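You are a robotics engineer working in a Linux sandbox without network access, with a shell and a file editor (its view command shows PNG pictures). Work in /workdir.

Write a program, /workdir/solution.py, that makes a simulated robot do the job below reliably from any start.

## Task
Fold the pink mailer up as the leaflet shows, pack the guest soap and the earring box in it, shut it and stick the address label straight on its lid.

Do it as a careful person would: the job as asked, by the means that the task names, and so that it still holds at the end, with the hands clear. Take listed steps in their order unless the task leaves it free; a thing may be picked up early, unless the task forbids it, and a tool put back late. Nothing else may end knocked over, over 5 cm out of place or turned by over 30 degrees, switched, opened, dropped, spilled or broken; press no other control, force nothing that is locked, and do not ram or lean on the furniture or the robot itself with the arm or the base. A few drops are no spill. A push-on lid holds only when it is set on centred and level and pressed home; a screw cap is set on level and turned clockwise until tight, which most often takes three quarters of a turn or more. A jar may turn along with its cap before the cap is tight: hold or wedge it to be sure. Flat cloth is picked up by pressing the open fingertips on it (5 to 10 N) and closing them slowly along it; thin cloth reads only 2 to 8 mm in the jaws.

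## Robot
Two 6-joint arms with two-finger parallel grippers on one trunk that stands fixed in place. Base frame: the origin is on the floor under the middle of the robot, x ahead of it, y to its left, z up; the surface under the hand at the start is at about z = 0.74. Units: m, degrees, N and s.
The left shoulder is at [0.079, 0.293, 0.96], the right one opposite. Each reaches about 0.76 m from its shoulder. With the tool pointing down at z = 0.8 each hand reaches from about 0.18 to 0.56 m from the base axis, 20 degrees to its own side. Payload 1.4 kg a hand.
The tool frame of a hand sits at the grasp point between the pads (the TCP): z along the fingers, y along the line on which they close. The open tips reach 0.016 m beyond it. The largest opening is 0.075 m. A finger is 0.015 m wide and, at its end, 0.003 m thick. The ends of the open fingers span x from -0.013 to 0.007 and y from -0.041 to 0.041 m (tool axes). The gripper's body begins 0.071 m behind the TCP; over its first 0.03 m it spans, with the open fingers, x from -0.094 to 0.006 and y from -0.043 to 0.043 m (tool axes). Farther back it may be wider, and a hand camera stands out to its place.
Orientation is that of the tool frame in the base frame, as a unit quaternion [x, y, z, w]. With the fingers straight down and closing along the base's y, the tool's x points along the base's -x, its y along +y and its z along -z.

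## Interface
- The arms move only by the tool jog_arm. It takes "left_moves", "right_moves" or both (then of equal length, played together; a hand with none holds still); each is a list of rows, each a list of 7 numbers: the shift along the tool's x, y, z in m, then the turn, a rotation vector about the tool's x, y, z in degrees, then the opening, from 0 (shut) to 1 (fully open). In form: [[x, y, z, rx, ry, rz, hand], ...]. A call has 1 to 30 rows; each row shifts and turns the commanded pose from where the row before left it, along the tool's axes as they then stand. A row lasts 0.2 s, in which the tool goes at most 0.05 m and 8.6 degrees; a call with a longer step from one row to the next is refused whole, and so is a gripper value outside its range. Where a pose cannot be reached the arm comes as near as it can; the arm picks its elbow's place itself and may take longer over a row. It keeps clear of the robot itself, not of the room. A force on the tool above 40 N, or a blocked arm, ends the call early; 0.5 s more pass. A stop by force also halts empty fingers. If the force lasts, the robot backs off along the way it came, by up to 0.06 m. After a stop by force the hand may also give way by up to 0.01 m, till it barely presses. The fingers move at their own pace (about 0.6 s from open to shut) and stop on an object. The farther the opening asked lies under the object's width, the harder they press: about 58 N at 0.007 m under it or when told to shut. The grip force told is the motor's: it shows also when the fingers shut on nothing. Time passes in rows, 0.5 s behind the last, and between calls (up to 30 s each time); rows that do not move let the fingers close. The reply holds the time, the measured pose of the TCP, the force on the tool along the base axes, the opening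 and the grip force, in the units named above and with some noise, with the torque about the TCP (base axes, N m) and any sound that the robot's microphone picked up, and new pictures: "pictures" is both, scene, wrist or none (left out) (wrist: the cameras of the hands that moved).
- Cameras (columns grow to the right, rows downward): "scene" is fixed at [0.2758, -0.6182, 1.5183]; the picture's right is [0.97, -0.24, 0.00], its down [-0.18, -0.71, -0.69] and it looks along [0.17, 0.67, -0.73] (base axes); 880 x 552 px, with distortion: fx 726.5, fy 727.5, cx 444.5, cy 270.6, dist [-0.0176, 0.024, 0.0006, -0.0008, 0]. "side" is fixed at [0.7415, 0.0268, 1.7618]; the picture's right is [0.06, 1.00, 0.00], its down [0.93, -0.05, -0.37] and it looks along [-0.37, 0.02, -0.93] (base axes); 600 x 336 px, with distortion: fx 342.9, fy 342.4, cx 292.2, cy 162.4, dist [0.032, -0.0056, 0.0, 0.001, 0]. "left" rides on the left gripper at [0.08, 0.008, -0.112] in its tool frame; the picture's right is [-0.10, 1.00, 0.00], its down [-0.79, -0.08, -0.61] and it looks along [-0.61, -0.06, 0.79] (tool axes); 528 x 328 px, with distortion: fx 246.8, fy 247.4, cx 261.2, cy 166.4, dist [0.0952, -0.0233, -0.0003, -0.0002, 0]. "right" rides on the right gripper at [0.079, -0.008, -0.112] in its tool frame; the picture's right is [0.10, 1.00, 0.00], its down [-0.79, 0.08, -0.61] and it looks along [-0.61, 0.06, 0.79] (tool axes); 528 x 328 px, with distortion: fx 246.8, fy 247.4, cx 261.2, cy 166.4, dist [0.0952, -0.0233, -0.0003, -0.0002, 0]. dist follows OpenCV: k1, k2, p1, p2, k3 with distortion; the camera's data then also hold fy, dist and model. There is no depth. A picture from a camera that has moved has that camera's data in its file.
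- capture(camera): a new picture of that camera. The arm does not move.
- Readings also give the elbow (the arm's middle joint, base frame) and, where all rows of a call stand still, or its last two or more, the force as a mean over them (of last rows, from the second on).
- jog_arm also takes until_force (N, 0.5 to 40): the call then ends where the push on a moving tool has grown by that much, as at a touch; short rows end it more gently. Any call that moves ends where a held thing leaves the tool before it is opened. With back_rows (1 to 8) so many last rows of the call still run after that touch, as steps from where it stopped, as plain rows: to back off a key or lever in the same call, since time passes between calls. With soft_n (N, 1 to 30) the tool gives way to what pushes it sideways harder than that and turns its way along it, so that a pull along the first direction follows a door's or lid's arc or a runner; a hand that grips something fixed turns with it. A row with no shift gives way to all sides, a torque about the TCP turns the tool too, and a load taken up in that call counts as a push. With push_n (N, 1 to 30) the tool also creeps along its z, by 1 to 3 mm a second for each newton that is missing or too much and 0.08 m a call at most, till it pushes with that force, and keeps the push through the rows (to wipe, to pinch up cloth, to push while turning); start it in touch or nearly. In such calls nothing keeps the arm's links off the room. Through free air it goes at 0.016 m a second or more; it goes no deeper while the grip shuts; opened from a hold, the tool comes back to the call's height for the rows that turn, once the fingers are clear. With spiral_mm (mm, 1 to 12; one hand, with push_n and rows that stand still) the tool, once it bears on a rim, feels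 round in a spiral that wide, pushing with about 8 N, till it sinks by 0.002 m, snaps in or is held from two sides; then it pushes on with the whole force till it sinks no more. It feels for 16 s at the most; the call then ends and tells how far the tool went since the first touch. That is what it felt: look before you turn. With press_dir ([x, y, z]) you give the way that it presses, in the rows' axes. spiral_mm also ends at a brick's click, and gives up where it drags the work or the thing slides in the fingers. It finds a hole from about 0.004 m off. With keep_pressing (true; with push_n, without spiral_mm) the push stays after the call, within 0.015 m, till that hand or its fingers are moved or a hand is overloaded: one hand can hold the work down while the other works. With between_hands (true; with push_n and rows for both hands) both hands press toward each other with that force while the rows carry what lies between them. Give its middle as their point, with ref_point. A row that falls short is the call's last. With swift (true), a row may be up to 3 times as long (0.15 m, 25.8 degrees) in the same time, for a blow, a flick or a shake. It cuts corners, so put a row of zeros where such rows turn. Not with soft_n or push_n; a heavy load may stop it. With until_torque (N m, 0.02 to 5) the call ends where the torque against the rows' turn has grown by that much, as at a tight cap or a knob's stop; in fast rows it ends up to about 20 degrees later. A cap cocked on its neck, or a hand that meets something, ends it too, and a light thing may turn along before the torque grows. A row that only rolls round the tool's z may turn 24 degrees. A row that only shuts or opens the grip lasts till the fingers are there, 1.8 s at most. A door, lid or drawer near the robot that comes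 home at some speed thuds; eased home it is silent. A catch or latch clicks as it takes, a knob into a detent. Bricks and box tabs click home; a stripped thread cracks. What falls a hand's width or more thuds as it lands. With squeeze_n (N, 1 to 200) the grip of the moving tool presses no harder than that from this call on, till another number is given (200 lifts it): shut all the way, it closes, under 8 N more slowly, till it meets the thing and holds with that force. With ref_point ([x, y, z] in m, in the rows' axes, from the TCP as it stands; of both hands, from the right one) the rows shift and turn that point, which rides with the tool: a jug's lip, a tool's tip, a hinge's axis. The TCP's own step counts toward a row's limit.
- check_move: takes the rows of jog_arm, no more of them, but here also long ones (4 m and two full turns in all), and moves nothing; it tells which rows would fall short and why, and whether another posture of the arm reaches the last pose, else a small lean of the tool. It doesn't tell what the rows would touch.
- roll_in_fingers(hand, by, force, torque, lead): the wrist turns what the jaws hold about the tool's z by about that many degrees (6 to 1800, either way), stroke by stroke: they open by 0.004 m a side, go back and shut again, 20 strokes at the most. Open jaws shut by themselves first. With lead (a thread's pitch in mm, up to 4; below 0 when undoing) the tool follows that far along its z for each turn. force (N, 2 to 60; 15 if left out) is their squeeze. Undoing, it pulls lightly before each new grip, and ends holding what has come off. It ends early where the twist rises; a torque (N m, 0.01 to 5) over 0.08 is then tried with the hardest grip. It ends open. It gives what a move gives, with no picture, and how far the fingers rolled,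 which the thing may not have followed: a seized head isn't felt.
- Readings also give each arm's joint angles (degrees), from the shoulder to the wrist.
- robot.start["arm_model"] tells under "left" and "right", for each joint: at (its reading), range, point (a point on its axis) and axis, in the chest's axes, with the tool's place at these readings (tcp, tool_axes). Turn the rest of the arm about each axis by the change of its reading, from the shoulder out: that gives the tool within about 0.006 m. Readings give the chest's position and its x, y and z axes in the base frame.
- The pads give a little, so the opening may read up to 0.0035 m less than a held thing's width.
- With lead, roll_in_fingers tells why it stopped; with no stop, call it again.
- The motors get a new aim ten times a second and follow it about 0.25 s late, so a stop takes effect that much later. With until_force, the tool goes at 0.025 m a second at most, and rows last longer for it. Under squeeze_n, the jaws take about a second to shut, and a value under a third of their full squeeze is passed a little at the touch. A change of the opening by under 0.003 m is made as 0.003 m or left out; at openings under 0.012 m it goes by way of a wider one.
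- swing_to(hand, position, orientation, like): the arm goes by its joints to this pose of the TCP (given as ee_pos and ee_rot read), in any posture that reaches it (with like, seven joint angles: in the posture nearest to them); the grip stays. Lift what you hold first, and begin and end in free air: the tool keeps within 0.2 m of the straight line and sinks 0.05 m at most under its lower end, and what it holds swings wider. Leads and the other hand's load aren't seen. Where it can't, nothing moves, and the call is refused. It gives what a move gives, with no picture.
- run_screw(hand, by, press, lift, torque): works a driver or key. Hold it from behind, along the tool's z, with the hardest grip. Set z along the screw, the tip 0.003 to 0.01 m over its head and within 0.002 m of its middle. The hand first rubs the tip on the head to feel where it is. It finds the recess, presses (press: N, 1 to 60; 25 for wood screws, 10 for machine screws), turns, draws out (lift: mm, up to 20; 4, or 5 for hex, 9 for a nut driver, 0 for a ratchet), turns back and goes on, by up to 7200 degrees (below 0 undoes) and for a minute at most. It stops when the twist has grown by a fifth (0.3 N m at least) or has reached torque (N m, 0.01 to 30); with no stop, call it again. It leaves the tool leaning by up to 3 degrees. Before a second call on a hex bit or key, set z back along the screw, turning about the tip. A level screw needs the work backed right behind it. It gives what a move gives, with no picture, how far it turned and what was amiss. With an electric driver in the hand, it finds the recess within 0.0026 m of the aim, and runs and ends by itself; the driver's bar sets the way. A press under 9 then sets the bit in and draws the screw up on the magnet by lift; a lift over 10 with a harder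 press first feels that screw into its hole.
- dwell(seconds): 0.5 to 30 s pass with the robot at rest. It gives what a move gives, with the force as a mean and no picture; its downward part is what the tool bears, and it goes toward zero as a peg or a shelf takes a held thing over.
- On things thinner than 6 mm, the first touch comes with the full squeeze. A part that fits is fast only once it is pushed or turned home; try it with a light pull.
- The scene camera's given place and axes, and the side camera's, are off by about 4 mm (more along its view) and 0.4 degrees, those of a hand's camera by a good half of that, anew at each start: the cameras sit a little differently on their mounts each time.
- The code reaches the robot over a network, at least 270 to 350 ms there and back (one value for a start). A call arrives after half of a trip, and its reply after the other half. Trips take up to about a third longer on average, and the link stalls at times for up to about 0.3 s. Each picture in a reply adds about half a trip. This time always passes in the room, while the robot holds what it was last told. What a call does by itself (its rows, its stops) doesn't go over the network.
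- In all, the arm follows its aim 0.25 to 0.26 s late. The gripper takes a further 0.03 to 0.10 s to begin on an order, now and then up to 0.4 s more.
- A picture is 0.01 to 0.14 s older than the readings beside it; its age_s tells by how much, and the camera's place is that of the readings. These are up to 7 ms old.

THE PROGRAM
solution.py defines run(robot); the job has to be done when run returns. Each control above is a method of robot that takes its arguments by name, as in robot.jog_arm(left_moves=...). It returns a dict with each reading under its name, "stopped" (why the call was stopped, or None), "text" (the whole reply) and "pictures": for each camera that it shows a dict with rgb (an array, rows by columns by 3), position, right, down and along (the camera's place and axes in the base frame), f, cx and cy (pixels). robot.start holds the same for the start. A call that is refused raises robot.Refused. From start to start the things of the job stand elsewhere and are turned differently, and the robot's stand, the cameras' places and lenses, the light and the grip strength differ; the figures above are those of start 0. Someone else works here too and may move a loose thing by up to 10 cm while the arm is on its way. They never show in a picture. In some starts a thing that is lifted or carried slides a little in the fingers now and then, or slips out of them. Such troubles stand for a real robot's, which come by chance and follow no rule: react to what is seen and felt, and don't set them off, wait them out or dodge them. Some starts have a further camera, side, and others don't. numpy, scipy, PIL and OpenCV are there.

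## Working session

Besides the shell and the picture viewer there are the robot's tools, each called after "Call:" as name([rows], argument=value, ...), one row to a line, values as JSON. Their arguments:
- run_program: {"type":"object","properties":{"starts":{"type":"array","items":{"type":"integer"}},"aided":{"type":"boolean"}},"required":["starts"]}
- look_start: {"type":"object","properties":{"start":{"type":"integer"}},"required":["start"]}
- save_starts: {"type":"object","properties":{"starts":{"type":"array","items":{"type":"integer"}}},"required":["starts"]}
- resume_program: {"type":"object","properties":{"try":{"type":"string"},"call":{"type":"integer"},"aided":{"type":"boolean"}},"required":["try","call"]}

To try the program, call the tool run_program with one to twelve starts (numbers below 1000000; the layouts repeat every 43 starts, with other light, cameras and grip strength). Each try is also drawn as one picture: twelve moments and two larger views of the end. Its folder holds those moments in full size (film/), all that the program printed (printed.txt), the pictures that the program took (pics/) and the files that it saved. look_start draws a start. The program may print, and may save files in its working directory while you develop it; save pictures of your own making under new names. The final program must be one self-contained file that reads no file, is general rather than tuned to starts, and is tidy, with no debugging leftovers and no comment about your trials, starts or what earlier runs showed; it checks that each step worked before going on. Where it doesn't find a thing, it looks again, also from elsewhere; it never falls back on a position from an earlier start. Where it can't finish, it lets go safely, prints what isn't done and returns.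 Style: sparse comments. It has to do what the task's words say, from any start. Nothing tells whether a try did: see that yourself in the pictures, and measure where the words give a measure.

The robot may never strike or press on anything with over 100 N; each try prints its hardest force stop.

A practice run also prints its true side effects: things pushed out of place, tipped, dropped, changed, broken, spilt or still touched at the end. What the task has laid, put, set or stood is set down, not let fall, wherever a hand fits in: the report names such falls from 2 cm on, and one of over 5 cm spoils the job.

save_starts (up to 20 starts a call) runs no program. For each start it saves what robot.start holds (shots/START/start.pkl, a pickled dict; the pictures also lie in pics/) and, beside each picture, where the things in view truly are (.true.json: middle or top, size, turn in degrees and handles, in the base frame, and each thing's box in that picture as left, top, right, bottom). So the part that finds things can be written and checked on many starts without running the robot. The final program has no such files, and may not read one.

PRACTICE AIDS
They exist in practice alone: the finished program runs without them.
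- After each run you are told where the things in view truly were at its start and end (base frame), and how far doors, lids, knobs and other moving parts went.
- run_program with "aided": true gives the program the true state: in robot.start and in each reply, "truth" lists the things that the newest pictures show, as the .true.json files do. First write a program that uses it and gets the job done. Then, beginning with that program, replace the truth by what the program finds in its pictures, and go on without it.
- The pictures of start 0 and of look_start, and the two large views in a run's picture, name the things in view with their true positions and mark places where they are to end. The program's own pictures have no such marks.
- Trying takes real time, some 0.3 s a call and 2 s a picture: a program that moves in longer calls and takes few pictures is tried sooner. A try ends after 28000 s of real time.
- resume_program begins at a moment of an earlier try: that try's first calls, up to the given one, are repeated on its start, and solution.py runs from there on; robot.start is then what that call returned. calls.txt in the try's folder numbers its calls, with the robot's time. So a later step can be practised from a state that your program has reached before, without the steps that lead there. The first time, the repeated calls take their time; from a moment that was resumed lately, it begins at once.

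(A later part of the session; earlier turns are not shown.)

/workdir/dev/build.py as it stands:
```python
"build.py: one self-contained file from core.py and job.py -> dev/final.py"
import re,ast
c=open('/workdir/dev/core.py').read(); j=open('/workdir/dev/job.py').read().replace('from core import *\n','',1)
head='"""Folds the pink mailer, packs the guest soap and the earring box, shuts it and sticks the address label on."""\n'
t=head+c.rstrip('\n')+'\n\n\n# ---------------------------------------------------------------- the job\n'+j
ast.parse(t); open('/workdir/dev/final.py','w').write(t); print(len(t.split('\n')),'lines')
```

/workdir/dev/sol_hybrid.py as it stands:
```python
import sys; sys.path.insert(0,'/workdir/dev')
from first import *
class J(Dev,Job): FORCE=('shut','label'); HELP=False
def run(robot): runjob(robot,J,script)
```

```bash
cd /workdir
python3 dev/build.py; cp dev/sol_hybrid.py solution.py
```

```text
2494 lines
```

Call:
run_program(starts=[533,534,535,536,537,538,539,540,541,542,543,544], aided=true)

```text
start 533: the program ran to its end; ended at 814 s after 255 calls; force stops 0; side effects: none; picture: runs/081_start533/film.png
truly, at the start (base frame, m): pink mailer middle [0.469, 0.063, 0.741], turned -134.0 degrees; guest soap middle [0.614, 0.309, 0.749], turned -136.0 degrees; pink mailer inside top [0.472, 0.06, 0.743], turned -134.0 degrees; earring box middle [0.38, 0.311, 0.749], turned 144.0 degrees; address label middle [0.422, -0.276, 0.815], turned -107.0 degrees; pink mailer right inner wall middle [0.336, -0.074, 0.741], turned to -0.0 degrees (shut 90.0, open 0.0); pink mailer right wall top middle [0.359, -0.05, 0.741], turned to -0.0 degrees (shut 90.0, open 0.0); pink mailer right front ear middle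 [0.333, 0.038, 0.741], turned to -0.0 degrees (shut 90.0, open 0.0); pink mailer right outer wall middle [0.383, -0.026, 0.741], turned to -0.0 degrees (shut 90.0, open 0.0); pink mailer front wall middle [0.411, 0.12, 0.741], turned to 0.0 degrees (shut 90.0, open 0.0); pink mailer left front ear middle [0.49, 0.199, 0.741], turned to -0.0 degrees (shut 90.0, open 0.0); pink mailer right back ear middle [0.448, -0.074, 0.741], turned to 0.0 degrees (shut 90.0, open 0.0); pink mailer left outer wall middle [0.556, 0.151, 0.741], turned to -0.0 degrees (shut 90.0, open 0.0); pink mailer left wall top middle [0.58, 0.176, 0.741], turned to -0.0 degrees (shut 90.0, open 0.0); pink mailer left inner wall middle [0.603, 0.199, 0.741], turned to -0.0 degrees (shut 90.0, open 0.0); pink mailer right lid wing middle [0.513, -0.126, 0.741], turned to 0.0 degrees (shut 90.0, open 0.0)
truly, at the end (base frame, m): pink mailer middle [0.45, -0.014, 0.741], turned -78.0 degrees; guest soap middle [0.446, 0.024, 0.752], turned -167.0 degrees; pink mailer inside top [0.454, -0.013, 0.743], turned -78.0 degrees; earring box middle [0.466, -0.036, 0.752], turned -167.0 degrees; address label middle [0.455, -0.035, 0.802], turned -79.0 degrees; pink mailer left wall top middle [0.431, 0.074, 0.803], turned to 82.4 degrees (shut 90.0, open 0.0); pink mailer right wall top middle [0.47, -0.102, 0.802], turned to 93.3 degrees (shut 90.0, open 0.0); pink mailer left outer wall middle [0.43, 0.078, 0.772], turned to 89.6 degrees (shut 90.0, open 0.0); pink mailer left front ear middle [0.402, 0.068, 0.771], turned to 89.7 degrees (shut 90.0, open 0.0); pink mailer left inner wall middle [0.432, 0.071, 0.774], turned to 96.9 degrees (shut 90.0, open 0.0); pink mailer left lid wing middle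 [0.435, 0.062, 0.778], turned to 102.2 degrees (shut 90.0, open 0.0); pink mailer left back ear middle [0.459, 0.08, 0.77], turned to 89.5 degrees (shut 90.0, open 0.0); label feeder middle [0.47, -0.291, 0.777], turned -107.0 degrees; pink mailer right outer wall middle [0.47, -0.105, 0.772], turned to 89.6 degrees (shut 90.0, open 0.0); pink mailer right lid wing middle [0.468, -0.088, 0.778], turned to 103.1 degrees (shut 90.0, open 0.0); pink mailer right inner wall middle [0.469, -0.098, 0.772], turned to 86.0 degrees (shut 90.0, open 0.0)
truly, parts that move: pink mailer right inner wall turns from 90 (shut) to 0 (open) degrees: -0 at the start, -0 to 109.8 on the way, 86 at the end; pink mailer right wall top turns from 90 (shut) to 0 (open) degrees: -0 at the start, -0.1 to 98.9 on the way, 93.3 at the end; pink mailer right front ear turns from 90 (shut) to 0 (open) degrees: -0 at the start, -47.7 to 172 on the way, 89.6 at the end; pink mailer right outer wall turns from 90 (shut) to 0 (open) degrees: -0 at the start, -0 to 90.5 on the way, 89.6 at the end; pink mailer front wall turns from 90 (shut) to 0 (open) degrees: 0 at the start, 0 to 151.8 on the way, 89.3 at the end; pink mailer left front ear turns from 90 (shut) to 0 (open) degrees: -0 at the start, -47.7 to 172 on the way, 89.7 at the end; pink mailer right back ear turns from 90 (shut) to 0 (open) degrees: 0 at the start, 0 to 172 on the way, 89.5 at the end; pink mailer left outer wall turns from 90 (shut) to 0 (open) degrees: -0 at the start, -0 to 90.5 on the way, 89.6 at the end

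start 534: the program ran to its end; ended at 816 s after 256 calls; force stops 0; side effects: none; picture: runs/081_start534/film.png
truly, at the start (base frame, m): pink mailer middle [0.361, -0.016, 0.741], turned -96.0 degrees; guest soap middle [0.591, 0.206, 0.749], turned 6.0 degrees; pink mailer inside top [0.365, -0.017, 0.743], turned -96.0 degrees; earring box middle [0.331, 0.255, 0.749], turned -107.0 degrees; address label middle [0.414, -0.447, 0.815], turned -123.0 degrees; pink mailer right outer wall middle [0.348, -0.14, 0.741], turned to -0.0 degrees (shut 90.0, open 0.0); pink mailer right front ear middle [0.269, -0.12, 0.741], turned to -0.0 degrees (shut 90.0, open 0.0); pink mailer right wall top middle [0.344, -0.173, 0.741], turned to -0.0 degrees (shut 90.0, open 0.0); pink mailer right inner wall middle [0.341, -0.206, 0.741], turned to -0.0 degrees (shut 90.0, open 0.0); pink mailer front wall middle [0.28, -0.008, 0.741], turned to 0.0 degrees (shut 90.0, open 0.0); pink mailer right back ear middle [0.429, -0.137, 0.741], turned to 0.0 degrees (shut 90.0, open 0.0); pink mailer back wall middle [0.443, -0.025, 0.741], turned to -0.0 degrees (shut 90.0, open 0.0); pink mailer left front ear middle [0.293, 0.104, 0.741], turned to -0.0 degrees (shut 90.0, open 0.0); pink mailer left wall top middle [0.378, 0.141, 0.741], turned to -0.0 degrees (shut 90.0, open 0.0); pink mailer left outer wall middle [0.374, 0.107, 0.741], turned to -0.0 degrees (shut 90.0, open 0.0); pink mailer left inner wall middle [0.381, 0.174, 0.741], turned to -0.0 degrees (shut 90.0, open 0.0)
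truly, at the end (base frame, m): pink mailer middle [0.458, 0.013, 0.741], turned -86.0 degrees; guest soap middle [0.462, 0.051, 0.752], turned 5.0 degrees; pink mailer inside top [0.462, 0.013, 0.743], turned -86.0 degrees; earring box middle [0.462, -0.012, 0.752], turned -87.0 degrees; address label middle [0.451, -0.003, 0.802], turned -85.0 degrees; pink mailer left wall top middle [0.452, 0.103, 0.803], turned to 82.3 degrees (shut 90.0, open 0.0); pink mailer right wall top middle [0.463, -0.077, 0.802], turned to 93.7 degrees (shut 90.0, open 0.0); pink mailer right front ear middle [0.434, -0.079, 0.771], turned to 89.5 degrees (shut 90.0, open 0.0); pink mailer left front ear middle [0.423, 0.101, 0.771], turned to 89.5 degrees (shut 90.0, open 0.0); pink mailer left outer wall middle [0.452, 0.106, 0.772], turned to 89.6 degrees (shut 90.0, open 0.0); pink mailer right outer wall middle [0.464, -0.08, 0.772], turned to 89.6 degrees (shut 90.0, open 0.0); pink mailer left inner wall middle [0.452, 0.099, 0.774], turned to 97.0 degrees (shut 90.0, open 0.0); pink mailer left lid wing middle [0.454, 0.09, 0.778], turned to 102.3 degrees (shut 90.0, open 0.0); pink mailer right inner wall middle [0.463, -0.073, 0.772], turned to 85.6 degrees (shut 90.0, open 0.0); pink mailer right lid wing middle [0.464, -0.064, 0.778], turned to 103.2 degrees (shut 90.0, open 0.0); pink mailer left back ear middle [0.48, 0.105, 0.77], turned to 89.5 degrees (shut 90.0, open 0.0)
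truly, parts that move: pink mailer right outer wall turns from 90 (shut) to 0 (open) degrees: -0 at the start, -0 to 90.4 on the way, 89.6 at the end; pink mailer right front ear turns from 90 (shut) to 0 (open) degrees: -0 at the start, -18.8 to 172 on the way, 89.5 at the end; pink mailer right wall top turns from 90 (shut) to 0 (open) degrees: -0 at the start, -0 to 99.2 on the way, 93.7 at the end; pink mailer right inner wall turns from 90 (shut) to 0 (open) degrees: -0 at the start, -0 to 110.3 on the way, 85.6 at the end; pink mailer front wall turns from 90 (shut) to 0 (open) degrees: 0 at the start, 0 to 143.1 on the way, 89.3 at the end; pink mailer right back ear turns from 90 (shut) to 0 (open) degrees: 0 at the start, 0 to 172 on the way, 89.5 at the end; pink mailer back wall turns from 90 (shut) to 0 (open) degrees: -0 at the start, -0 to 91.3 on the way, 91.2 at the end; pink mailer left front ear turns from 90 (shut) to 0 (open) degrees: -0 at the start, -18.8 to 172 on the way, 89.5 at the end

start 535: the program ran to its end; ended at 842 s after 267 calls; force stops 0; side effects: none; picture: runs/081_start535/film.png
truly, at the start (base frame, m): pink mailer middle [0.544, 0.05, 0.741], turned 102.0 degrees; guest soap middle [0.362, 0.349, 0.749], turned -109.0 degrees; pink mailer inside top [0.54, 0.049, 0.743], turned 102.0 degrees; earring box middle [0.579, 0.352, 0.749], turned 69.0 degrees; address label middle [0.528, -0.346, 0.815], turned -56.0 degrees; pink mailer left lid wing middle [0.407, -0.086, 0.741], turned to 0.0 degrees (shut 90.0, open 0.0); pink mailer right lid wing middle [0.363, 0.118, 0.741], turned to 0.0 degrees (shut 90.0, open 0.0); pink mailer tuck flap middle [0.31, 0.0, 0.741], turned to -0.0 degrees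 (shut 90.0, open 0.0); pink mailer right back ear middle [0.442, 0.143, 0.741], turned to 0.0 degrees (shut 90.0, open 0.0); pink mailer lid middle [0.385, 0.016, 0.741], turned to -0.0 degrees (shut 90.0, open 0.0); pink mailer left back ear middle [0.489, -0.077, 0.741], turned to 0.0 degrees (shut 90.0, open 0.0); pink mailer right inner wall middle [0.504, 0.236, 0.741], turned to -0.0 degrees (shut 90.0, open 0.0); pink mailer right wall top middle [0.511, 0.204, 0.741], turned to -0.0 degrees (shut 90.0, open 0.0); pink mailer right outer wall middle [0.518, 0.171, 0.741], turned to -0.0 degrees (shut 90.0, open 0.0); pink mailer back wall middle [0.464, 0.033, 0.741], turned to -0.0 degrees (shut 90.0, open 0.0); pink mailer left outer wall middle [0.57, -0.071, 0.741], turned to -0.0 degrees (shut 90.0, open 0.0)
truly, at the end (base frame, m): pink mailer middle [0.425, 0.01, 0.741], turned -27.0 degrees; guest soap middle [0.395, 0.033, 0.752], turned -117.0 degrees; pink mailer inside top [0.427, 0.014, 0.743], turned -27.0 degrees; earring box middle [0.451, 0.0, 0.752], turned 151.0 degrees; address label middle [0.441, 0.002, 0.802], turned -27.0 degrees; pink mailer left wall top middle [0.345, 0.052, 0.803], turned to 81.6 degrees (shut 90.0, open 0.0); pink mailer left back ear middle [0.358, 0.077, 0.77], turned to 89.5 degrees (shut 90.0, open 0.0); pink mailer left lid wing middle [0.357, 0.047, 0.778], turned to 102.4 degrees (shut 90.0, open 0.0); pink mailer left outer wall middle [0.342, 0.053, 0.772], turned to 89.6 degrees (shut 90.0, open 0.0); pink mailer left inner wall middle [0.348, 0.05, 0.774], turned to 97.7 degrees (shut 90.0, open 0.0); pink mailer front wall middle [0.401, -0.036, 0.772], turned to 89.2 degrees (shut 90.0, open 0.0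); pink mailer tuck flap middle [0.402, -0.033, 0.771], turned to 88.1 degrees (shut 90.0, open 0.0); pink mailer back wall middle [0.448, 0.055, 0.772], turned to 91.2 degrees (shut 90.0, open 0.0); pink mailer left front ear middle [0.331, 0.025, 0.771], turned to 89.8 degrees (shut 90.0, open 0.0); pink mailer lid middle [0.425, 0.01, 0.8], turned to 91.5 degrees (shut 90.0, open 0.0); pink mailer right front ear middle [0.491, -0.057, 0.771], turned to 89.7 degrees (shut 90.0, open 0.0)
truly, parts that move: pink mailer left lid wing turns from 90 (shut) to 0 (open) degrees: 0 at the start, 0 to 172 on the way, 102.4 at the end; pink mailer right lid wing turns from 90 (shut) to 0 (open) degrees: 0 at the start, 0 to 172 on the way, 103.1 at the end; pink mailer tuck flap turns from 90 (shut) to 0 (open) degrees: -0 at the start, -0 to 119.6 on the way, 88.1 at the end; pink mailer right back ear turns from 90 (shut) to 0 (open) degrees: 0 at the start, 0 to 172 on the way, 89.5 at the end; pink mailer lid turns from 90 (shut) to 0 (open) degrees: -0 at the start, -1.7 to 91.5 on the way, 91.5 at the end; pink mailer left back ear turns from 90 (shut) to 0 (open) degrees: 0 at the start, 0 to 172 on the way, 89.5 at the end; pink mailer right inner wall turns from 90 (shut) to 0 (open) degrees: -0 at the start, -0 to 110.4 on the way, 85.6 at the end; pink mailer right wall top turns from 90 (shut) to 0 (open) degrees: -0 at the start, -0 to 99.1 on the way, 93.7 at the end

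start 536: the program ran to its end; ended at 793 s after 246 calls; force stops 0; side effects: none; picture: runs/081_start536/film.png
truly, at the start (base frame, m): pink mailer middle [0.438, 0.045, 0.741], turned -86.0 degrees; guest soap middle [0.679, 0.219, 0.749], turned 51.0 degrees; pink mailer inside top [0.442, 0.046, 0.743], turned -86.0 degrees; earring box middle [0.375, 0.306, 0.749], turned -77.0 degrees; address label middle [0.61, -0.24, 0.815], turned -64.0 degrees; pink mailer right front ear middle [0.365, -0.073, 0.741], turned to -0.0 degrees (shut 90.0, open 0.0); pink mailer front wall middle [0.356, 0.039, 0.741], turned to 0.0 degrees (shut 90.0, open 0.0); pink mailer left front ear middle [0.349, 0.152, 0.741], turned to -0.0 degrees (shut 90.0, open 0.0); pink mailer left inner wall middle [0.424, 0.236, 0.741], turned to -0.0 degrees (shut 90.0, open 0.0); pink mailer left wall top middle [0.426, 0.203, 0.741], turned to -0.0 degrees (shut 90.0, open 0.0); pink mailer left outer wall middle [0.429, 0.169, 0.741], turned to -0.0 degrees (shut 90.0, open 0.0); pink mailer right outer wall middle [0.446, -0.078, 0.741], turned to -0.0 degrees (shut 90.0, open 0.0); pink mailer right wall top middle [0.449, -0.112, 0.741], turned to -0.0 degrees (shut 90.0, open 0.0); pink mailer right inner wall middle [0.451, -0.145, 0.741], turned to -0.0 degrees (shut 90.0, open 0.0); pink mailer left back ear middle [0.51, 0.163, 0.741], turned to 0.0 degrees (shut 90.0, open 0.0); pink mailer right back ear middle [0.526, -0.061, 0.741], turned to 0.0 degrees (shut 90.0, open 0.0)
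truly, at the end (base frame, m): pink mailer middle [0.42, -0.001, 0.741], turned -31.0 degrees; guest soap middle [0.39, 0.022, 0.752], turned 59.0 degrees; earring box middle [0.447, -0.008, 0.752], turned 58.0 degrees; address label middle [0.436, -0.009, 0.802], turned -32.0 degrees; pink mailer left wall top middle [0.343, 0.046, 0.803], turned to 82.6 degrees (shut 90.0, open 0.0); pink mailer left back ear middle [0.358, 0.07, 0.77], turned to 89.5 degrees (shut 90.0, open 0.0); pink mailer left lid wing middle [0.355, 0.04, 0.778], turned to 102.4 degrees (shut 90.0, open 0.0); pink mailer left outer wall middle [0.34, 0.047, 0.772], turned to 89.6 degrees (shut 90.0, open 0.0); pink mailer left inner wall middle [0.346, 0.044, 0.774], turned to 96.7 degrees (shut 90.0, open 0.0); pink mailer front wall middle [0.393, -0.045, 0.772], turned to 89.2 degrees (shut 90.0, open 0.0); pink mailer tuck flap middle [0.395, -0.043, 0.771], turned to 88.1 degrees (shut 90.0, open 0.0); pink mailer left front ear middle [0.328, 0.02, 0.771], turned to 89.5 degrees (shut 90.0, open 0.0); pink mailer back wall middle [0.446, 0.042, 0.772], turned to 91.2 degrees (shut 90.0, open 0.0); pink mailer lid middle [0.42, -0.001, 0.8], turned to 91.5 degrees (shut 90.0, open 0.0); pink mailer right front ear middle [0.482, -0.073, 0.771], turned to 89.6 degrees (shut 90.0, open 0.0); pink mailer right wall top middle [0.497, -0.048, 0.802], turned to 93.7 degrees (shut 90.0, open 0.0)
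truly, parts that move: pink mailer right front ear turns from 90 (shut) to 0 (open) degrees: -0 at the start, -50.2 to 172 on the way, 89.6 at the end; pink mailer front wall turns from 90 (shut) to 0 (open) degrees: 0 at the start, 0 to 152.4 on the way, 89.2 at the end; pink mailer left front ear turns from 90 (shut) to 0 (open) degrees: -0 at the start, -50.2 to 172 on the way, 89.5 at the end; pink mailer left inner wall turns from 90 (shut) to 0 (open) degrees: -0 at the start, -0 to 110.1 on the way, 96.7 at the end; pink mailer left wall top turns from 90 (shut) to 0 (open) degrees: -0 at the start, -0.1 to 98.6 on the way, 82.6 at the end; pink mailer left outer wall turns from 90 (shut) to 0 (open) degrees: -0 at the start, -0 to 90.4 on the way, 89.6 at the end; pink mailer right outer wall turns from 90 (shut) to 0 (open) degrees: -0 at the start, -0 to 90.4 on the way, 89.6 at the end; pink mailer right wall top turns from 90 (shut) to 0 (open) degrees: -0 at the start, -0.1 to 98.7 on the way, 93.7 at the end

start 537: the program ran to its end; ended at 973 s after 309 calls; force stops 0; side effects: none; picture: runs/081_start537/film.png
truly, at the start (base frame, m): pink mailer middle [0.468, -0.017, 0.741], turned 65.0 degrees; guest soap middle [0.475, 0.299, 0.749], turned -138.0 degrees; pink mailer inside top [0.464, -0.015, 0.743], turned 65.0 degrees; earring box middle [0.362, 0.304, 0.749], turned -103.0 degrees; address label middle [0.596, -0.431, 0.815], turned -76.0 degrees; pink mailer left lid wing middle [0.277, -0.044, 0.741], turned to 0.0 degrees (shut 90.0, open 0.0); pink mailer left back ear middle [0.348, -0.086, 0.741], turned to 0.0 degrees (shut 90.0, open 0.0); pink mailer lid middle [0.32, 0.051, 0.741], turned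 to -0.0 degrees (shut 90.0, open 0.0); pink mailer back wall middle [0.393, 0.017, 0.741], turned to -0.0 degrees (shut 90.0, open 0.0); pink mailer tuck flap middle [0.25, 0.083, 0.741], turned to -0.0 degrees (shut 90.0, open 0.0); pink mailer left outer wall middle [0.416, -0.13, 0.741], turned to -0.0 degrees (shut 90.0, open 0.0); pink mailer left wall top middle [0.402, -0.16, 0.741], turned to -0.0 degrees (shut 90.0, open 0.0); pink mailer left inner wall middle [0.388, -0.19, 0.741], turned to -0.0 degrees (shut 90.0, open 0.0); pink mailer left front ear middle [0.494, -0.153, 0.741], turned to -0.0 degrees (shut 90.0, open 0.0); pink mailer right lid wing middle [0.364, 0.146, 0.741], turned to 0.0 degrees (shut 90.0, open 0.0); pink mailer right back ear middle [0.442, 0.119, 0.741], turned to 0.0 degrees (shut 90.0, open 0.0)
truly, at the end (base frame, m): pink mailer middle [0.409, 0.008, 0.741], turned -25.0 degrees; guest soap middle [0.377, 0.025, 0.752], turned -114.0 degrees; pink mailer inside top [0.411, 0.011, 0.743], turned -25.0 degrees; earring box middle [0.435, -0.002, 0.752], turned -26.0 degrees; address label middle [0.426, -0.001, 0.802], turned -25.0 degrees; pink mailer left wall top middle [0.327, 0.045, 0.803], turned to 81.5 degrees (shut 90.0, open 0.0); pink mailer left back ear middle [0.339, 0.071, 0.77], turned to 89.5 degrees (shut 90.0, open 0.0); pink mailer front wall middle [0.387, -0.04, 0.772], turned to 89.3 degrees (shut 90.0, open 0.0); pink mailer left lid wing middle [0.339, 0.041, 0.778], turned to 102.1 degrees (shut 90.0, open 0.0); pink mailer left outer wall middle [0.324, 0.047, 0.772], turned to 89.6 degrees (shut 90.0, open 0.0); pink mailer left inner wall middle [0.331, 0.044, 0.774], turned to 97.7 degrees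 (shut 90.0, open 0.0); pink mailer tuck flap middle [0.388, -0.037, 0.771], turned to 88.1 degrees (shut 90.0, open 0.0); pink mailer back wall middle [0.43, 0.054, 0.772], turned to 91.2 degrees (shut 90.0, open 0.0); pink mailer lid middle [0.409, 0.008, 0.8], turned to 91.5 degrees (shut 90.0, open 0.0); pink mailer left front ear middle [0.315, 0.019, 0.771], turned to 89.6 degrees (shut 90.0, open 0.0); pink mailer right front ear middle [0.478, -0.057, 0.771], turned to 89.6 degrees (shut 90.0, open 0.0)
truly, parts that move: pink mailer left lid wing turns from 90 (shut) to 0 (open) degrees: 0 at the start, 0 to 172 on the way, 102.1 at the end; pink mailer left back ear turns from 90 (shut) to 0 (open) degrees: 0 at the start, 0 to 172 on the way, 89.5 at the end; pink mailer lid turns from 90 (shut) to 0 (open) degrees: -0 at the start, -2.5 to 91.5 on the way, 91.5 at the end; pink mailer back wall turns from 90 (shut) to 0 (open) degrees: -0 at the start, -0.1 to 91.3 on the way, 91.2 at the end; pink mailer tuck flap turns from 90 (shut) to 0 (open) degrees: -0 at the start, -0 to 124.4 on the way, 88.1 at the end; pink mailer left outer wall turns from 90 (shut) to 0 (open) degrees: -0 at the start, -0.1 to 90.4 on the way, 89.6 at the end; pink mailer left wall top turns from 90 (shut) to 0 (open) degrees: -0 at the start, -0.1 to 99.1 on the way, 81.5 at the end; pink mailer left inner wall turns from 90 (shut) to 0 (open) degrees: -0 at the start, -0 to 111 on the way, 97.7 at the end

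start 538: the program ran to its end; ended at 759 s after 237 calls; force stops 0; side effects: none; picture: runs/081_start538/film.png
truly, at the start (base frame, m): pink mailer middle [0.379, 0.215, 0.741], turned -107.0 degrees; guest soap middle [0.428, 0.495, 0.749], turned 147.0 degrees; pink mailer inside top [0.383, 0.214, 0.743], turned -107.0 degrees; earring box middle [0.252, 0.423, 0.749], turned -30.0 degrees; address label middle [0.513, -0.212, 0.815], turned -98.0 degrees; pink mailer right inner wall middle [0.324, 0.033, 0.741], turned to -0.0 degrees (shut 90.0, open 0.0); pink mailer right wall top middle [0.333, 0.064, 0.741], turned to -0.0 degrees (shut 90.0, open 0.0); pink mailer right outer wall middle [0.343, 0.097, 0.741], turned to -0.0 degrees (shut 90.0, open 0.0); pink mailer right front ear middle [0.269, 0.131, 0.741], turned to -0.0 degrees (shut 90.0, open 0.0); pink mailer right back ear middle [0.423, 0.084, 0.741], turned to 0.0 degrees (shut 90.0, open 0.0); pink mailer left front ear middle [0.335, 0.346, 0.741], turned to -0.0 degrees (shut 90.0, open 0.0); pink mailer front wall middle [0.301, 0.239, 0.741], turned to 0.0 degrees (shut 90.0, open 0.0); pink mailer right lid wing middle [0.504, 0.068, 0.741], turned to 0.0 degrees (shut 90.0, open 0.0); pink mailer left outer wall middle [0.415, 0.334, 0.741], turned to -0.0 degrees (shut 90.0, open 0.0); pink mailer back wall middle [0.458, 0.191, 0.741], turned to -0.0 degrees (shut 90.0, open 0.0); pink mailer left wall top middle [0.425, 0.366, 0.741], turned to -0.0 degrees (shut 90.0, open 0.0)
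truly, at the end (base frame, m): pink mailer middle [0.458, 0.049, 0.741], turned -89.0 degrees; guest soap middle [0.466, 0.086, 0.752], turned -179.0 degrees; pink mailer inside top [0.462, 0.049, 0.743], turned -89.0 degrees; earring box middle [0.465, 0.018, 0.752], turned -89.0 degrees; address label middle [0.459, 0.028, 0.802], turned -88.0 degrees; pink mailer right wall top middle [0.459, -0.041, 0.802], turned to 93.7 degrees (shut 90.0, open 0.0); pink mailer left wall top middle [0.457, 0.139, 0.803], turned to 83.1 degrees (shut 90.0, open 0.0); pink mailer right front ear middle [0.429, -0.042, 0.771], turned to 89.5 degrees (shut 90.0, open 0.0); pink mailer left front ear middle [0.427, 0.139, 0.771], turned to 89.6 degrees (shut 90.0, open 0.0); pink mailer right outer wall middle [0.459, -0.045, 0.772], turned to 89.6 degrees (shut 90.0, open 0.0); pink mailer left outer wall middle [0.457, 0.142, 0.772], turned to 89.6 degrees (shut 90.0, open 0.0); pink mailer right inner wall middle [0.458, -0.038, 0.772], turned to 85.6 degrees (shut 90.0, open 0.0); pink mailer right lid wing middle [0.46, -0.028, 0.778], turned to 103.2 degrees (shut 90.0, open 0.0); pink mailer left inner wall middle [0.457, 0.135, 0.774], turned to 96.2 degrees (shut 90.0, open 0.0); pink mailer left lid wing middle [0.458, 0.126, 0.778], turned to 102.3 degrees (shut 90.0, open 0.0); pink mailer left back ear middle [0.485, 0.139, 0.77], turned to 89.5 degrees (shut 90.0, open 0.0)
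truly, parts that move: pink mailer right inner wall turns from 90 (shut) to 0 (open) degrees: -0 at the start, -0 to 110.4 on the way, 85.6 at the end; pink mailer right wall top turns from 90 (shut) to 0 (open) degrees: -0 at the start, -0 to 99.2 on the way, 93.7 at the end; pink mailer right outer wall turns from 90 (shut) to 0 (open) degrees: -0 at the start, -0 to 90.4 on the way, 89.6 at the end; pink mailer right front ear turns from 90 (shut) to 0 (open) degrees: -0 at the start, -31.2 to 172 on the way, 89.5 at the end; pink mailer right back ear turns from 90 (shut) to 0 (open) degrees: 0 at the start, 0 to 172 on the way, 89.5 at the end; pink mailer left front ear turns from 90 (shut) to 0 (open) degrees: -0 at the start, -31.2 to 172 on the way, 89.6 at the end; pink mailer front wall turns from 90 (shut) to 0 (open) degrees: 0 at the start, 0 to 147.7 on the way, 89.3 at the end; pink mailer right lid wing turns from 90 (shut) to 0 (open) degrees: 0 at the start, 0 to 172 on the way, 103.2 at the end

start 539: the program ran to its end; ended at 815 s after 263 calls; force stops 0; side effects: none; picture: runs/081_start539/film.png
truly, at the start (base frame, m): pink mailer middle [0.394, 0.061, 0.741], turned 21.0 degrees; guest soap middle [0.36, 0.441, 0.749], turned 79.0 degrees; pink mailer inside top [0.393, 0.065, 0.743], turned 21.0 degrees; earring box middle [0.266, 0.471, 0.749], turned -45.0 degrees; address label middle [0.511, -0.209, 0.815], turned -68.0 degrees; pink mailer tuck flap middle [0.307, 0.284, 0.741], turned to -0.0 degrees (shut 90.0, open 0.0); pink mailer lid middle [0.335, 0.213, 0.741], turned to -0.0 degrees (shut 90.0, open 0.0); pink mailer right lid wing middle [0.432, 0.251, 0.741], turned to 0.0 degrees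 (shut 90.0, open 0.0); pink mailer left lid wing middle [0.238, 0.175, 0.741], turned to 0.0 degrees (shut 90.0, open 0.0); pink mailer back wall middle [0.364, 0.138, 0.741], turned to -0.0 degrees (shut 90.0, open 0.0); pink mailer right back ear middle [0.47, 0.177, 0.741], turned to 0.0 degrees (shut 90.0, open 0.0); pink mailer left back ear middle [0.26, 0.095, 0.741], turned to 0.0 degrees (shut 90.0, open 0.0); label feeder middle [0.558, -0.19, 0.777], turned -68.0 degrees; pink mailer right outer wall middle [0.51, 0.107, 0.741], turned to -0.0 degrees (shut 90.0, open 0.0); pink mailer left front ear middle [0.319, -0.055, 0.741], turned to -0.0 degrees (shut 90.0, open 0.0); pink mailer right wall top middle [0.541, 0.119, 0.741], turned to -0.0 degrees (shut 90.0, open 0.0)
truly, at the end (base frame, m): pink mailer middle [0.417, 0.005, 0.741], turned -40.0 degrees; guest soap middle [0.392, 0.032, 0.752], turned 50.0 degrees; pink mailer inside top [0.419, 0.008, 0.743], turned -40.0 degrees; earring box middle [0.44, -0.007, 0.752], turned -130.0 degrees; address label middle [0.43, -0.004, 0.802], turned -41.0 degrees; pink mailer left wall top middle [0.348, 0.064, 0.803], turned to 81.7 degrees (shut 90.0, open 0.0); pink mailer left back ear middle [0.366, 0.085, 0.77], turned to 89.5 degrees (shut 90.0, open 0.0); pink mailer left outer wall middle [0.346, 0.066, 0.772], turned to 89.6 degrees (shut 90.0, open 0.0); pink mailer left lid wing middle [0.359, 0.056, 0.778], turned to 102.2 degrees (shut 90.0, open 0.0); pink mailer left inner wall middle [0.351, 0.061, 0.774], turned to 97.6 degrees (shut 90.0, open 0.0); pink mailer left front ear middle [0.329, 0.041, 0.771], turned to 89.6 degrees (shut 90.0, open 0.0); pink mailer front wall middle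 [0.383, -0.034, 0.772], turned to 89.2 degrees (shut 90.0, open 0.0); pink mailer tuck flap middle [0.385, -0.032, 0.771], turned to 88.1 degrees (shut 90.0, open 0.0); pink mailer right wall top middle [0.485, -0.053, 0.802], turned to 93.4 degrees (shut 90.0, open 0.0); pink mailer right front ear middle [0.466, -0.075, 0.771], turned to 89.6 degrees (shut 90.0, open 0.0); pink mailer lid middle [0.417, 0.006, 0.8], turned to 91.5 degrees (shut 90.0, open 0.0)
truly, parts that move: pink mailer tuck flap turns from 90 (shut) to 0 (open) degrees: -0 at the start, -0.8 to 116.7 on the way, 88.1 at the end; pink mailer lid turns from 90 (shut) to 0 (open) degrees: -0 at the start, -3.2 to 91.5 on the way, 91.5 at the end; pink mailer right lid wing turns from 90 (shut) to 0 (open) degrees: 0 at the start, 0 to 172 on the way, 103.1 at the end; pink mailer left lid wing turns from 90 (shut) to 0 (open) degrees: 0 at the start, 0 to 172 on the way, 102.2 at the end; pink mailer back wall turns from 90 (shut) to 0 (open) degrees: -0 at the start, -0 to 92.7 on the way, 91.2 at the end; pink mailer right back ear turns from 90 (shut) to 0 (open) degrees: 0 at the start, 0 to 172 on the way, 89.5 at the end; pink mailer left back ear turns from 90 (shut) to 0 (open) degrees: 0 at the start, 0 to 172 on the way, 89.5 at the end; pink mailer right outer wall turns from 90 (shut) to 0 (open) degrees: -0 at the start, -0 to 90.5 on the way, 89.6 at the end

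start 540: the program ran to its end; ended at 937 s after 313 calls; force stops 1, the hardest at 40 N; side effects: none; picture: runs/081_start540/film.png
truly, at the start (base frame, m): pink mailer middle [0.471, -0.206, 0.741], turned -14.0 degrees; guest soap middle [0.408, 0.128, 0.749], turned 31.0 degrees; pink mailer inside top [0.472, -0.202, 0.743], turned -14.0 degrees; earring box middle [0.626, 0.135, 0.749], turned 71.0 degrees; address label middle [0.423, -0.399, 0.815], turned -107.0 degrees; pink mailer left front ear middle [0.342, -0.256, 0.741], turned to -0.0 degrees (shut 90.0, open 0.0); pink mailer left wall top middle [0.318, -0.167, 0.741], turned to -0.0 degrees (shut 90.0, open 0.0); pink mailer left outer wall middle [0.35, -0.175, 0.741], turned to -0.0 degrees (shut 90.0, open 0.0); pink mailer left inner wall middle [0.286, -0.159, 0.741], turned to -0.0 degrees (shut 90.0, open 0.0); pink mailer front wall middle [0.45, -0.285, 0.741], turned to 0.0 degrees (shut 90.0, open 0.0); pink mailer left back ear middle [0.382, -0.1, 0.741], turned to 0.0 degrees (shut 90.0, open 0.0); label feeder middle [0.471, -0.414, 0.777], turned -107.0 degrees; pink mailer back wall middle [0.491, -0.127, 0.741], turned to -0.0 degrees (shut 90.0, open 0.0); pink mailer left lid wing middle [0.41, -0.023, 0.741], turned to 0.0 degrees (shut 90.0, open 0.0); pink mailer right front ear middle [0.559, -0.312, 0.741], turned to -0.0 degrees (shut 90.0, open 0.0); pink mailer lid middle [0.511, -0.049, 0.741], turned to -0.0 degrees (shut 90.0, open 0.0)
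truly, at the end (base frame, m): pink mailer middle [0.426, 0.006, 0.741], turned -56.0 degrees; guest soap middle [0.413, 0.042, 0.752], turned 35.0 degrees; pink mailer inside top [0.43, 0.008, 0.743], turned -56.0 degrees; earring box middle [0.444, -0.012, 0.752], turned 124.0 degrees; address label middle [0.436, -0.012, 0.802], turned -56.0 degrees; pink mailer left wall top middle [0.376, 0.081, 0.803], turned to 85.1 degrees (shut 90.0, open 0.0); pink mailer left back ear middle [0.399, 0.096, 0.77], turned to 89.5 degrees (shut 90.0, open 0.0); pink mailer left outer wall middle [0.374, 0.083, 0.772], turned to 89.6 degrees (shut 90.0, open 0.0); pink mailer left inner wall middle [0.378, 0.077, 0.773], turned to 94.2 degrees (shut 90.0, open 0.0); pink mailer left lid wing middle [0.384, 0.071, 0.778], turned to 102.3 degrees (shut 90.0, open 0.0); pink mailer left front ear middle [0.352, 0.064, 0.771], turned to 89.5 degrees (shut 90.0, open 0.0); pink mailer right wall top middle [0.477, -0.069, 0.803], turned to 89.2 degrees (shut 90.0, open 0.0); pink mailer front wall middle [0.383, -0.023, 0.772], turned to 89.3 degrees (shut 90.0, open 0.0); pink mailer tuck flap middle [0.386, -0.021, 0.771], turned to 88.1 degrees (shut 90.0, open 0.0); pink mailer right lid wing middle [0.471, -0.057, 0.778], turned to 103.2 degrees (shut 90.0, open 0.0); pink mailer right outer wall middle [0.479, -0.071, 0.772], turned to 89.5 degrees (shut 90.0, open 0.0)
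truly, parts that move: pink mailer left front ear turns from 90 (shut) to 0 (open) degrees: -0 at the start, -48.7 to 172 on the way, 89.5 at the end; pink mailer left wall top turns from 90 (shut) to 0 (open) degrees: -0 at the start, -0.1 to 99 on the way, 85.1 at the end; pink mailer left outer wall turns from 90 (shut) to 0 (open) degrees: -0 at the start, -0 to 90.4 on the way, 89.6 at the end; pink mailer left inner wall turns from 90 (shut) to 0 (open) degrees: -0 at the start, -0 to 110.9 on the way, 94.2 at the end; pink mailer front wall turns from 90 (shut) to 0 (open) degrees: 0 at the start, 0 to 152 on the way, 89.3 at the end; pink mailer left back ear turns from 90 (shut) to 0 (open) degrees: 0 at the start, 0 to 172 on the way, 89.5 at the end; pink mailer back wall turns from 90 (shut) to 0 (open) degrees: -0 at the start, -0 to 92.6 on the way, 91.2 at the end; pink mailer left lid wing turns from 90 (shut) to 0 (open) degrees: 0 at the start, -0.1 to 172 on the way, 102.3 at the end

start 541: the program ran to its end; ended at 712 s after 221 calls; force stops 0; side effects: none; picture: runs/081_start541/film.png
truly, at the start (base frame, m): pink mailer middle [0.292, 0.095, 0.741], turned -88.0 degrees; guest soap middle [0.449, 0.283, 0.749], turned -14.0 degrees; pink mailer inside top [0.296, 0.095, 0.743], turned -88.0 degrees; earring box middle [0.393, 0.404, 0.749], turned 20.0 degrees; address label middle [0.536, -0.273, 0.815], turned -125.0 degrees; pink mailer right outer wall middle [0.295, -0.029, 0.741], turned to -0.0 degrees (shut 90.0, open 0.0); pink mailer right wall top middle [0.296, -0.063, 0.741], turned to -0.0 degrees (shut 90.0, open 0.0); pink mailer right inner wall middle [0.297, -0.096, 0.741], turned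 to -0.0 degrees (shut 90.0, open 0.0); pink mailer right front ear middle [0.214, -0.02, 0.741], turned to -0.0 degrees (shut 90.0, open 0.0); pink mailer right back ear middle [0.375, -0.015, 0.741], turned to 0.0 degrees (shut 90.0, open 0.0); pink mailer front wall middle [0.21, 0.093, 0.741], turned to 0.0 degrees (shut 90.0, open 0.0); pink mailer left wall top middle [0.287, 0.253, 0.741], turned to -0.0 degrees (shut 90.0, open 0.0); pink mailer left outer wall middle [0.288, 0.219, 0.741], turned to -0.0 degrees (shut 90.0, open 0.0); pink mailer left inner wall middle [0.286, 0.286, 0.741], turned to -0.0 degrees (shut 90.0, open 0.0); pink mailer back wall middle [0.374, 0.097, 0.741], turned to -0.0 degrees (shut 90.0, open 0.0); pink mailer left back ear middle [0.369, 0.21, 0.741], turned to 0.0 degrees (shut 90.0, open 0.0)
truly, at the end (base frame, m): pink mailer middle [0.456, 0.037, 0.741], turned -92.0 degrees; guest soap middle [0.459, 0.079, 0.752], turned -2.0 degrees; earring box middle [0.461, 0.014, 0.752], turned 88.0 degrees; address label middle [0.455, 0.016, 0.802], turned -92.0 degrees; pink mailer left wall top middle [0.459, 0.127, 0.803], turned to 81.1 degrees (shut 90.0, open 0.0); pink mailer right wall top middle [0.452, -0.053, 0.802], turned to 93.5 degrees (shut 90.0, open 0.0); pink mailer left front ear middle [0.43, 0.128, 0.771], turned to 89.5 degrees (shut 90.0, open 0.0); pink mailer right front ear middle [0.423, -0.052, 0.771], turned to 89.5 degrees (shut 90.0, open 0.0); pink mailer right outer wall middle [0.452, -0.057, 0.772], turned to 89.6 degrees (shut 90.0, open 0.0); pink mailer left outer wall middle [0.46, 0.13, 0.772], turned to 89.6 degrees (shut 90.0, open 0.0); pink mailer left inner wall middle [0.459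, 0.123, 0.774], turned to 98.1 degrees (shut 90.0, open 0.0); pink mailer right inner wall middle [0.452, -0.05, 0.772], turned to 85.8 degrees (shut 90.0, open 0.0); pink mailer right lid wing middle [0.454, -0.04, 0.778], turned to 103.2 degrees (shut 90.0, open 0.0); pink mailer left lid wing middle [0.46, 0.114, 0.778], turned to 102.1 degrees (shut 90.0, open 0.0); pink mailer left back ear middle [0.488, 0.126, 0.77], turned to 89.5 degrees (shut 90.0, open 0.0); pink mailer lid middle [0.456, 0.037, 0.8], turned to 91.5 degrees (shut 90.0, open 0.0)
truly, parts that move: pink mailer right outer wall turns from 90 (shut) to 0 (open) degrees: -0 at the start, -0 to 90.4 on the way, 89.6 at the end; pink mailer right wall top turns from 90 (shut) to 0 (open) degrees: -0 at the start, -0.1 to 98.9 on the way, 93.5 at the end; pink mailer right inner wall turns from 90 (shut) to 0 (open) degrees: -0 at the start, -0 to 110.2 on the way, 85.8 at the end; pink mailer right front ear turns from 90 (shut) to 0 (open) degrees: -0 at the start, -46.5 to 172 on the way, 89.5 at the end; pink mailer right back ear turns from 90 (shut) to 0 (open) degrees: 0 at the start, 0 to 172 on the way, 89.5 at the end; pink mailer front wall turns from 90 (shut) to 0 (open) degrees: 0 at the start, 0 to 151.4 on the way, 89.3 at the end; pink mailer left wall top turns from 90 (shut) to 0 (open) degrees: -0 at the start, -0.1 to 98.6 on the way, 81.1 at the end; pink mailer left outer wall turns from 90 (shut) to 0 (open) degrees: -0 at the start, -0 to 90.4 on the way, 89.6 at the end

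start 542: the program ran to its end; ended at 946 s after 327 calls; force stops 1, the hardest at 40 N; side effects: none; picture: runs/081_start542/film.png
truly, at the start (base frame, m): pink mailer middle [0.469, -0.067, 0.741], turned 64.0 degrees; guest soap middle [0.632, 0.288, 0.749], turned -138.0 degrees; pink mailer inside top [0.466, -0.065, 0.743], turned 64.0 degrees; earring box middle [0.535, 0.263, 0.749], turned 6.0 degrees; address label middle [0.416, -0.362, 0.815], turned -65.0 degrees; pink mailer left back ear middle [0.348, -0.133, 0.741], turned to 0.0 degrees (shut 90.0, open 0.0); pink mailer left wall top middle [0.401, -0.209, 0.741], turned to 0.0 degrees (shut 90.0, open 0.0); pink mailer left outer wall middle [0.415, -0.178, 0.741], turned to -0.0 degrees (shut 90.0, open 0.0); pink mailer left inner wall middle [0.386, -0.238, 0.741], turned to 0.0 degrees (shut 90.0, open 0.0); pink mailer left lid wing middle [0.277, -0.09, 0.741], turned to -0.0 degrees (shut 90.0, open 0.0); pink mailer right lid wing middle [0.368, 0.098, 0.741], turned to 0.0 degrees (shut 90.0, open 0.0); pink mailer left front ear middle [0.493, -0.203, 0.741], turned to -0.0 degrees (shut 90.0, open 0.0); pink mailer back wall middle [0.395, -0.031, 0.741], turned to -0.0 degrees (shut 90.0, open 0.0); label feeder middle [0.461, -0.341, 0.777], turned -65.0 degrees; pink mailer tuck flap middle [0.254, 0.037, 0.741], turned to -0.0 degrees (shut 90.0, open 0.0); pink mailer lid middle [0.323, 0.004, 0.741], turned to -0.0 degrees (shut 90.0, open 0.0)
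truly, at the end (base frame, m): pink mailer middle [0.432, 0.011, 0.741], turned -26.0 degrees; guest soap middle [0.402, 0.029, 0.752], turned -114.0 degrees; earring box middle [0.462, 0.008, 0.752], turned 63.0 degrees; address label middle [0.447, 0.001, 0.802], turned -26.0 degrees; pink mailer left wall top middle [0.351, 0.051, 0.803], turned to 82.1 degrees (shut 90.0, open 0.0); pink mailer left back ear middle [0.364, 0.076, 0.77], turned to 89.5 degrees (shut 90.0, open 0.0); pink mailer front wall middle [0.409, -0.036, 0.772], turned to 89.2 degrees (shut 90.0, open 0.0); pink mailer tuck flap middle [0.41, -0.033, 0.771], turned to 88.1 degrees (shut 90.0, open 0.0); pink mailer left lid wing middle [0.363, 0.046, 0.778], turned to 102.0 degrees (shut 90.0, open 0.0); pink mailer left outer wall middle [0.348, 0.052, 0.772], turned to 89.6 degrees (shut 90.0, open 0.0); pink mailer left inner wall middle [0.355, 0.049, 0.774], turned to 97.2 degrees (shut 90.0, open 0.0); pink mailer lid middle [0.432, 0.011, 0.8], turned to 91.5 degrees (shut 90.0, open 0.0); pink mailer back wall middle [0.455, 0.056, 0.772], turned to 91.2 degrees (shut 90.0, open 0.0); pink mailer left front ear middle [0.338, 0.025, 0.771], turned to 89.5 degrees (shut 90.0, open 0.0); label feeder middle [0.461, -0.341, 0.777], turned -65.0 degrees; pink mailer right front ear middle [0.5, -0.055, 0.771], turned to 89.5 degrees (shut 90.0, open 0.0)
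truly, parts that move: pink mailer left back ear turns from 90 (shut) to 0 (open) degrees: 0 at the start, 0 to 172 on the way, 89.5 at the end; pink mailer left wall top turns from 90 (shut) to 0 (open) degrees: 0 at the start, -0.1 to 98.9 on the way, 82.1 at the end; pink mailer left outer wall turns from 90 (shut) to 0 (open) degrees: -0 at the start, -0.3 to 90.4 on the way, 89.6 at the end; pink mailer left inner wall turns from 90 (shut) to 0 (open) degrees: 0 at the start, 0 to 111.4 on the way, 97.2 at the end; pink mailer left lid wing turns from 90 (shut) to 0 (open) degrees: -0 at the start, -0 to 172 on the way, 102 at the end; pink mailer right lid wing turns from 90 (shut) to 0 (open) degrees: 0 at the start, -0.7 to 172 on the way, 103 at the end; pink mailer left front ear turns from 90 (shut) to 0 (open) degrees: -0 at the start, -63.3 to 172 on the way, 89.5 at the end; pink mailer back wall turns from 90 (shut) to 0 (open) degrees: -0 at the start, -0.1 to 92.7 on the way, 91.2 at the end

start 543: the program ran to its end; ended at 867 s after 281 calls; force stops 1, the hardest at 40 N; side effects: none; picture: runs/081_start543/film.png
truly, at the start (base frame, m): pink mailer middle [0.324, 0.085, 0.741], turned -127.0 degrees; guest soap middle [0.275, 0.401, 0.749], turned 61.0 degrees; pink mailer inside top [0.327, 0.083, 0.743], turned -127.0 degrees; earring box middle [0.39, 0.355, 0.749], turned -108.0 degrees; address label middle [0.452, -0.251, 0.815], turned -107.0 degrees; pink mailer right outer wall middle [0.249, -0.014, 0.741], turned to -0.0 degrees (shut 90.0, open 0.0); pink mailer right wall top middle [0.228, -0.041, 0.741], turned to -0.0 degrees (shut 90.0, open 0.0); pink mailer right back ear middle [0.32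, -0.053, 0.741], turned to 0.0 degrees (shut 90.0, open 0.0); pink mailer right inner wall middle [0.208, -0.067, 0.741], turned to -0.0 degrees (shut 90.0, open 0.0); pink mailer right front ear middle [0.192, 0.044, 0.741], turned to -0.0 degrees (shut 90.0, open 0.0); pink mailer left front ear middle [0.328, 0.223, 0.741], turned to -0.0 degrees (shut 90.0, open 0.0); pink mailer back wall middle [0.389, 0.035, 0.741], turned to -0.0 degrees (shut 90.0, open 0.0); pink mailer right lid wing middle [0.39, -0.096, 0.741], turned to 0.0 degrees (shut 90.0, open 0.0); pink mailer front wall middle [0.259, 0.135, 0.741], turned to 0.0 degrees (shut 90.0, open 0.0); pink mailer left wall top middle [0.419, 0.211, 0.741], turned to -0.0 degrees (shut 90.0, open 0.0); pink mailer left outer wall middle [0.399, 0.184, 0.741], turned to -0.0 degrees (shut 90.0, open 0.0)
truly, at the end (base frame, m): pink mailer middle [0.461, 0.004, 0.741], turned -72.0 degrees; guest soap middle [0.457, 0.043, 0.752], turned 19.0 degrees; earring box middle [0.476, -0.019, 0.752], turned -72.0 degrees; address label middle [0.468, -0.015, 0.802], turned -72.0 degrees; pink mailer left wall top middle [0.434, 0.09, 0.803], turned to 82.1 degrees (shut 90.0, open 0.0); pink mailer right wall top middle [0.489, -0.082, 0.802], turned to 93.6 degrees (shut 90.0, open 0.0); pink mailer left outer wall middle [0.433, 0.093, 0.772], turned to 89.6 degrees (shut 90.0, open 0.0); pink mailer left inner wall middle [0.435, 0.086, 0.774], turned to 97.1 degrees (shut 90.0, open 0.0); pink mailer left front ear middle [0.406, 0.081, 0.771], turned to 89.8 degrees (shut 90.0, open 0.0); pink mailer left lid wing middle [0.439, 0.078, 0.778], turned to 101.9 degrees (shut 90.0, open 0.0); pink mailer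 left back ear middle [0.461, 0.099, 0.77], turned to 89.5 degrees (shut 90.0, open 0.0); pink mailer right front ear middle [0.461, -0.091, 0.771], turned to 89.6 degrees (shut 90.0, open 0.0); label feeder middle [0.5, -0.266, 0.777], turned -107.0 degrees; pink mailer right outer wall middle [0.49, -0.085, 0.772], turned to 89.6 degrees (shut 90.0, open 0.0); pink mailer right lid wing middle [0.486, -0.069, 0.778], turned to 103.0 degrees (shut 90.0, open 0.0); pink mailer right inner wall middle [0.487, -0.078, 0.772], turned to 85.7 degrees (shut 90.0, open 0.0)
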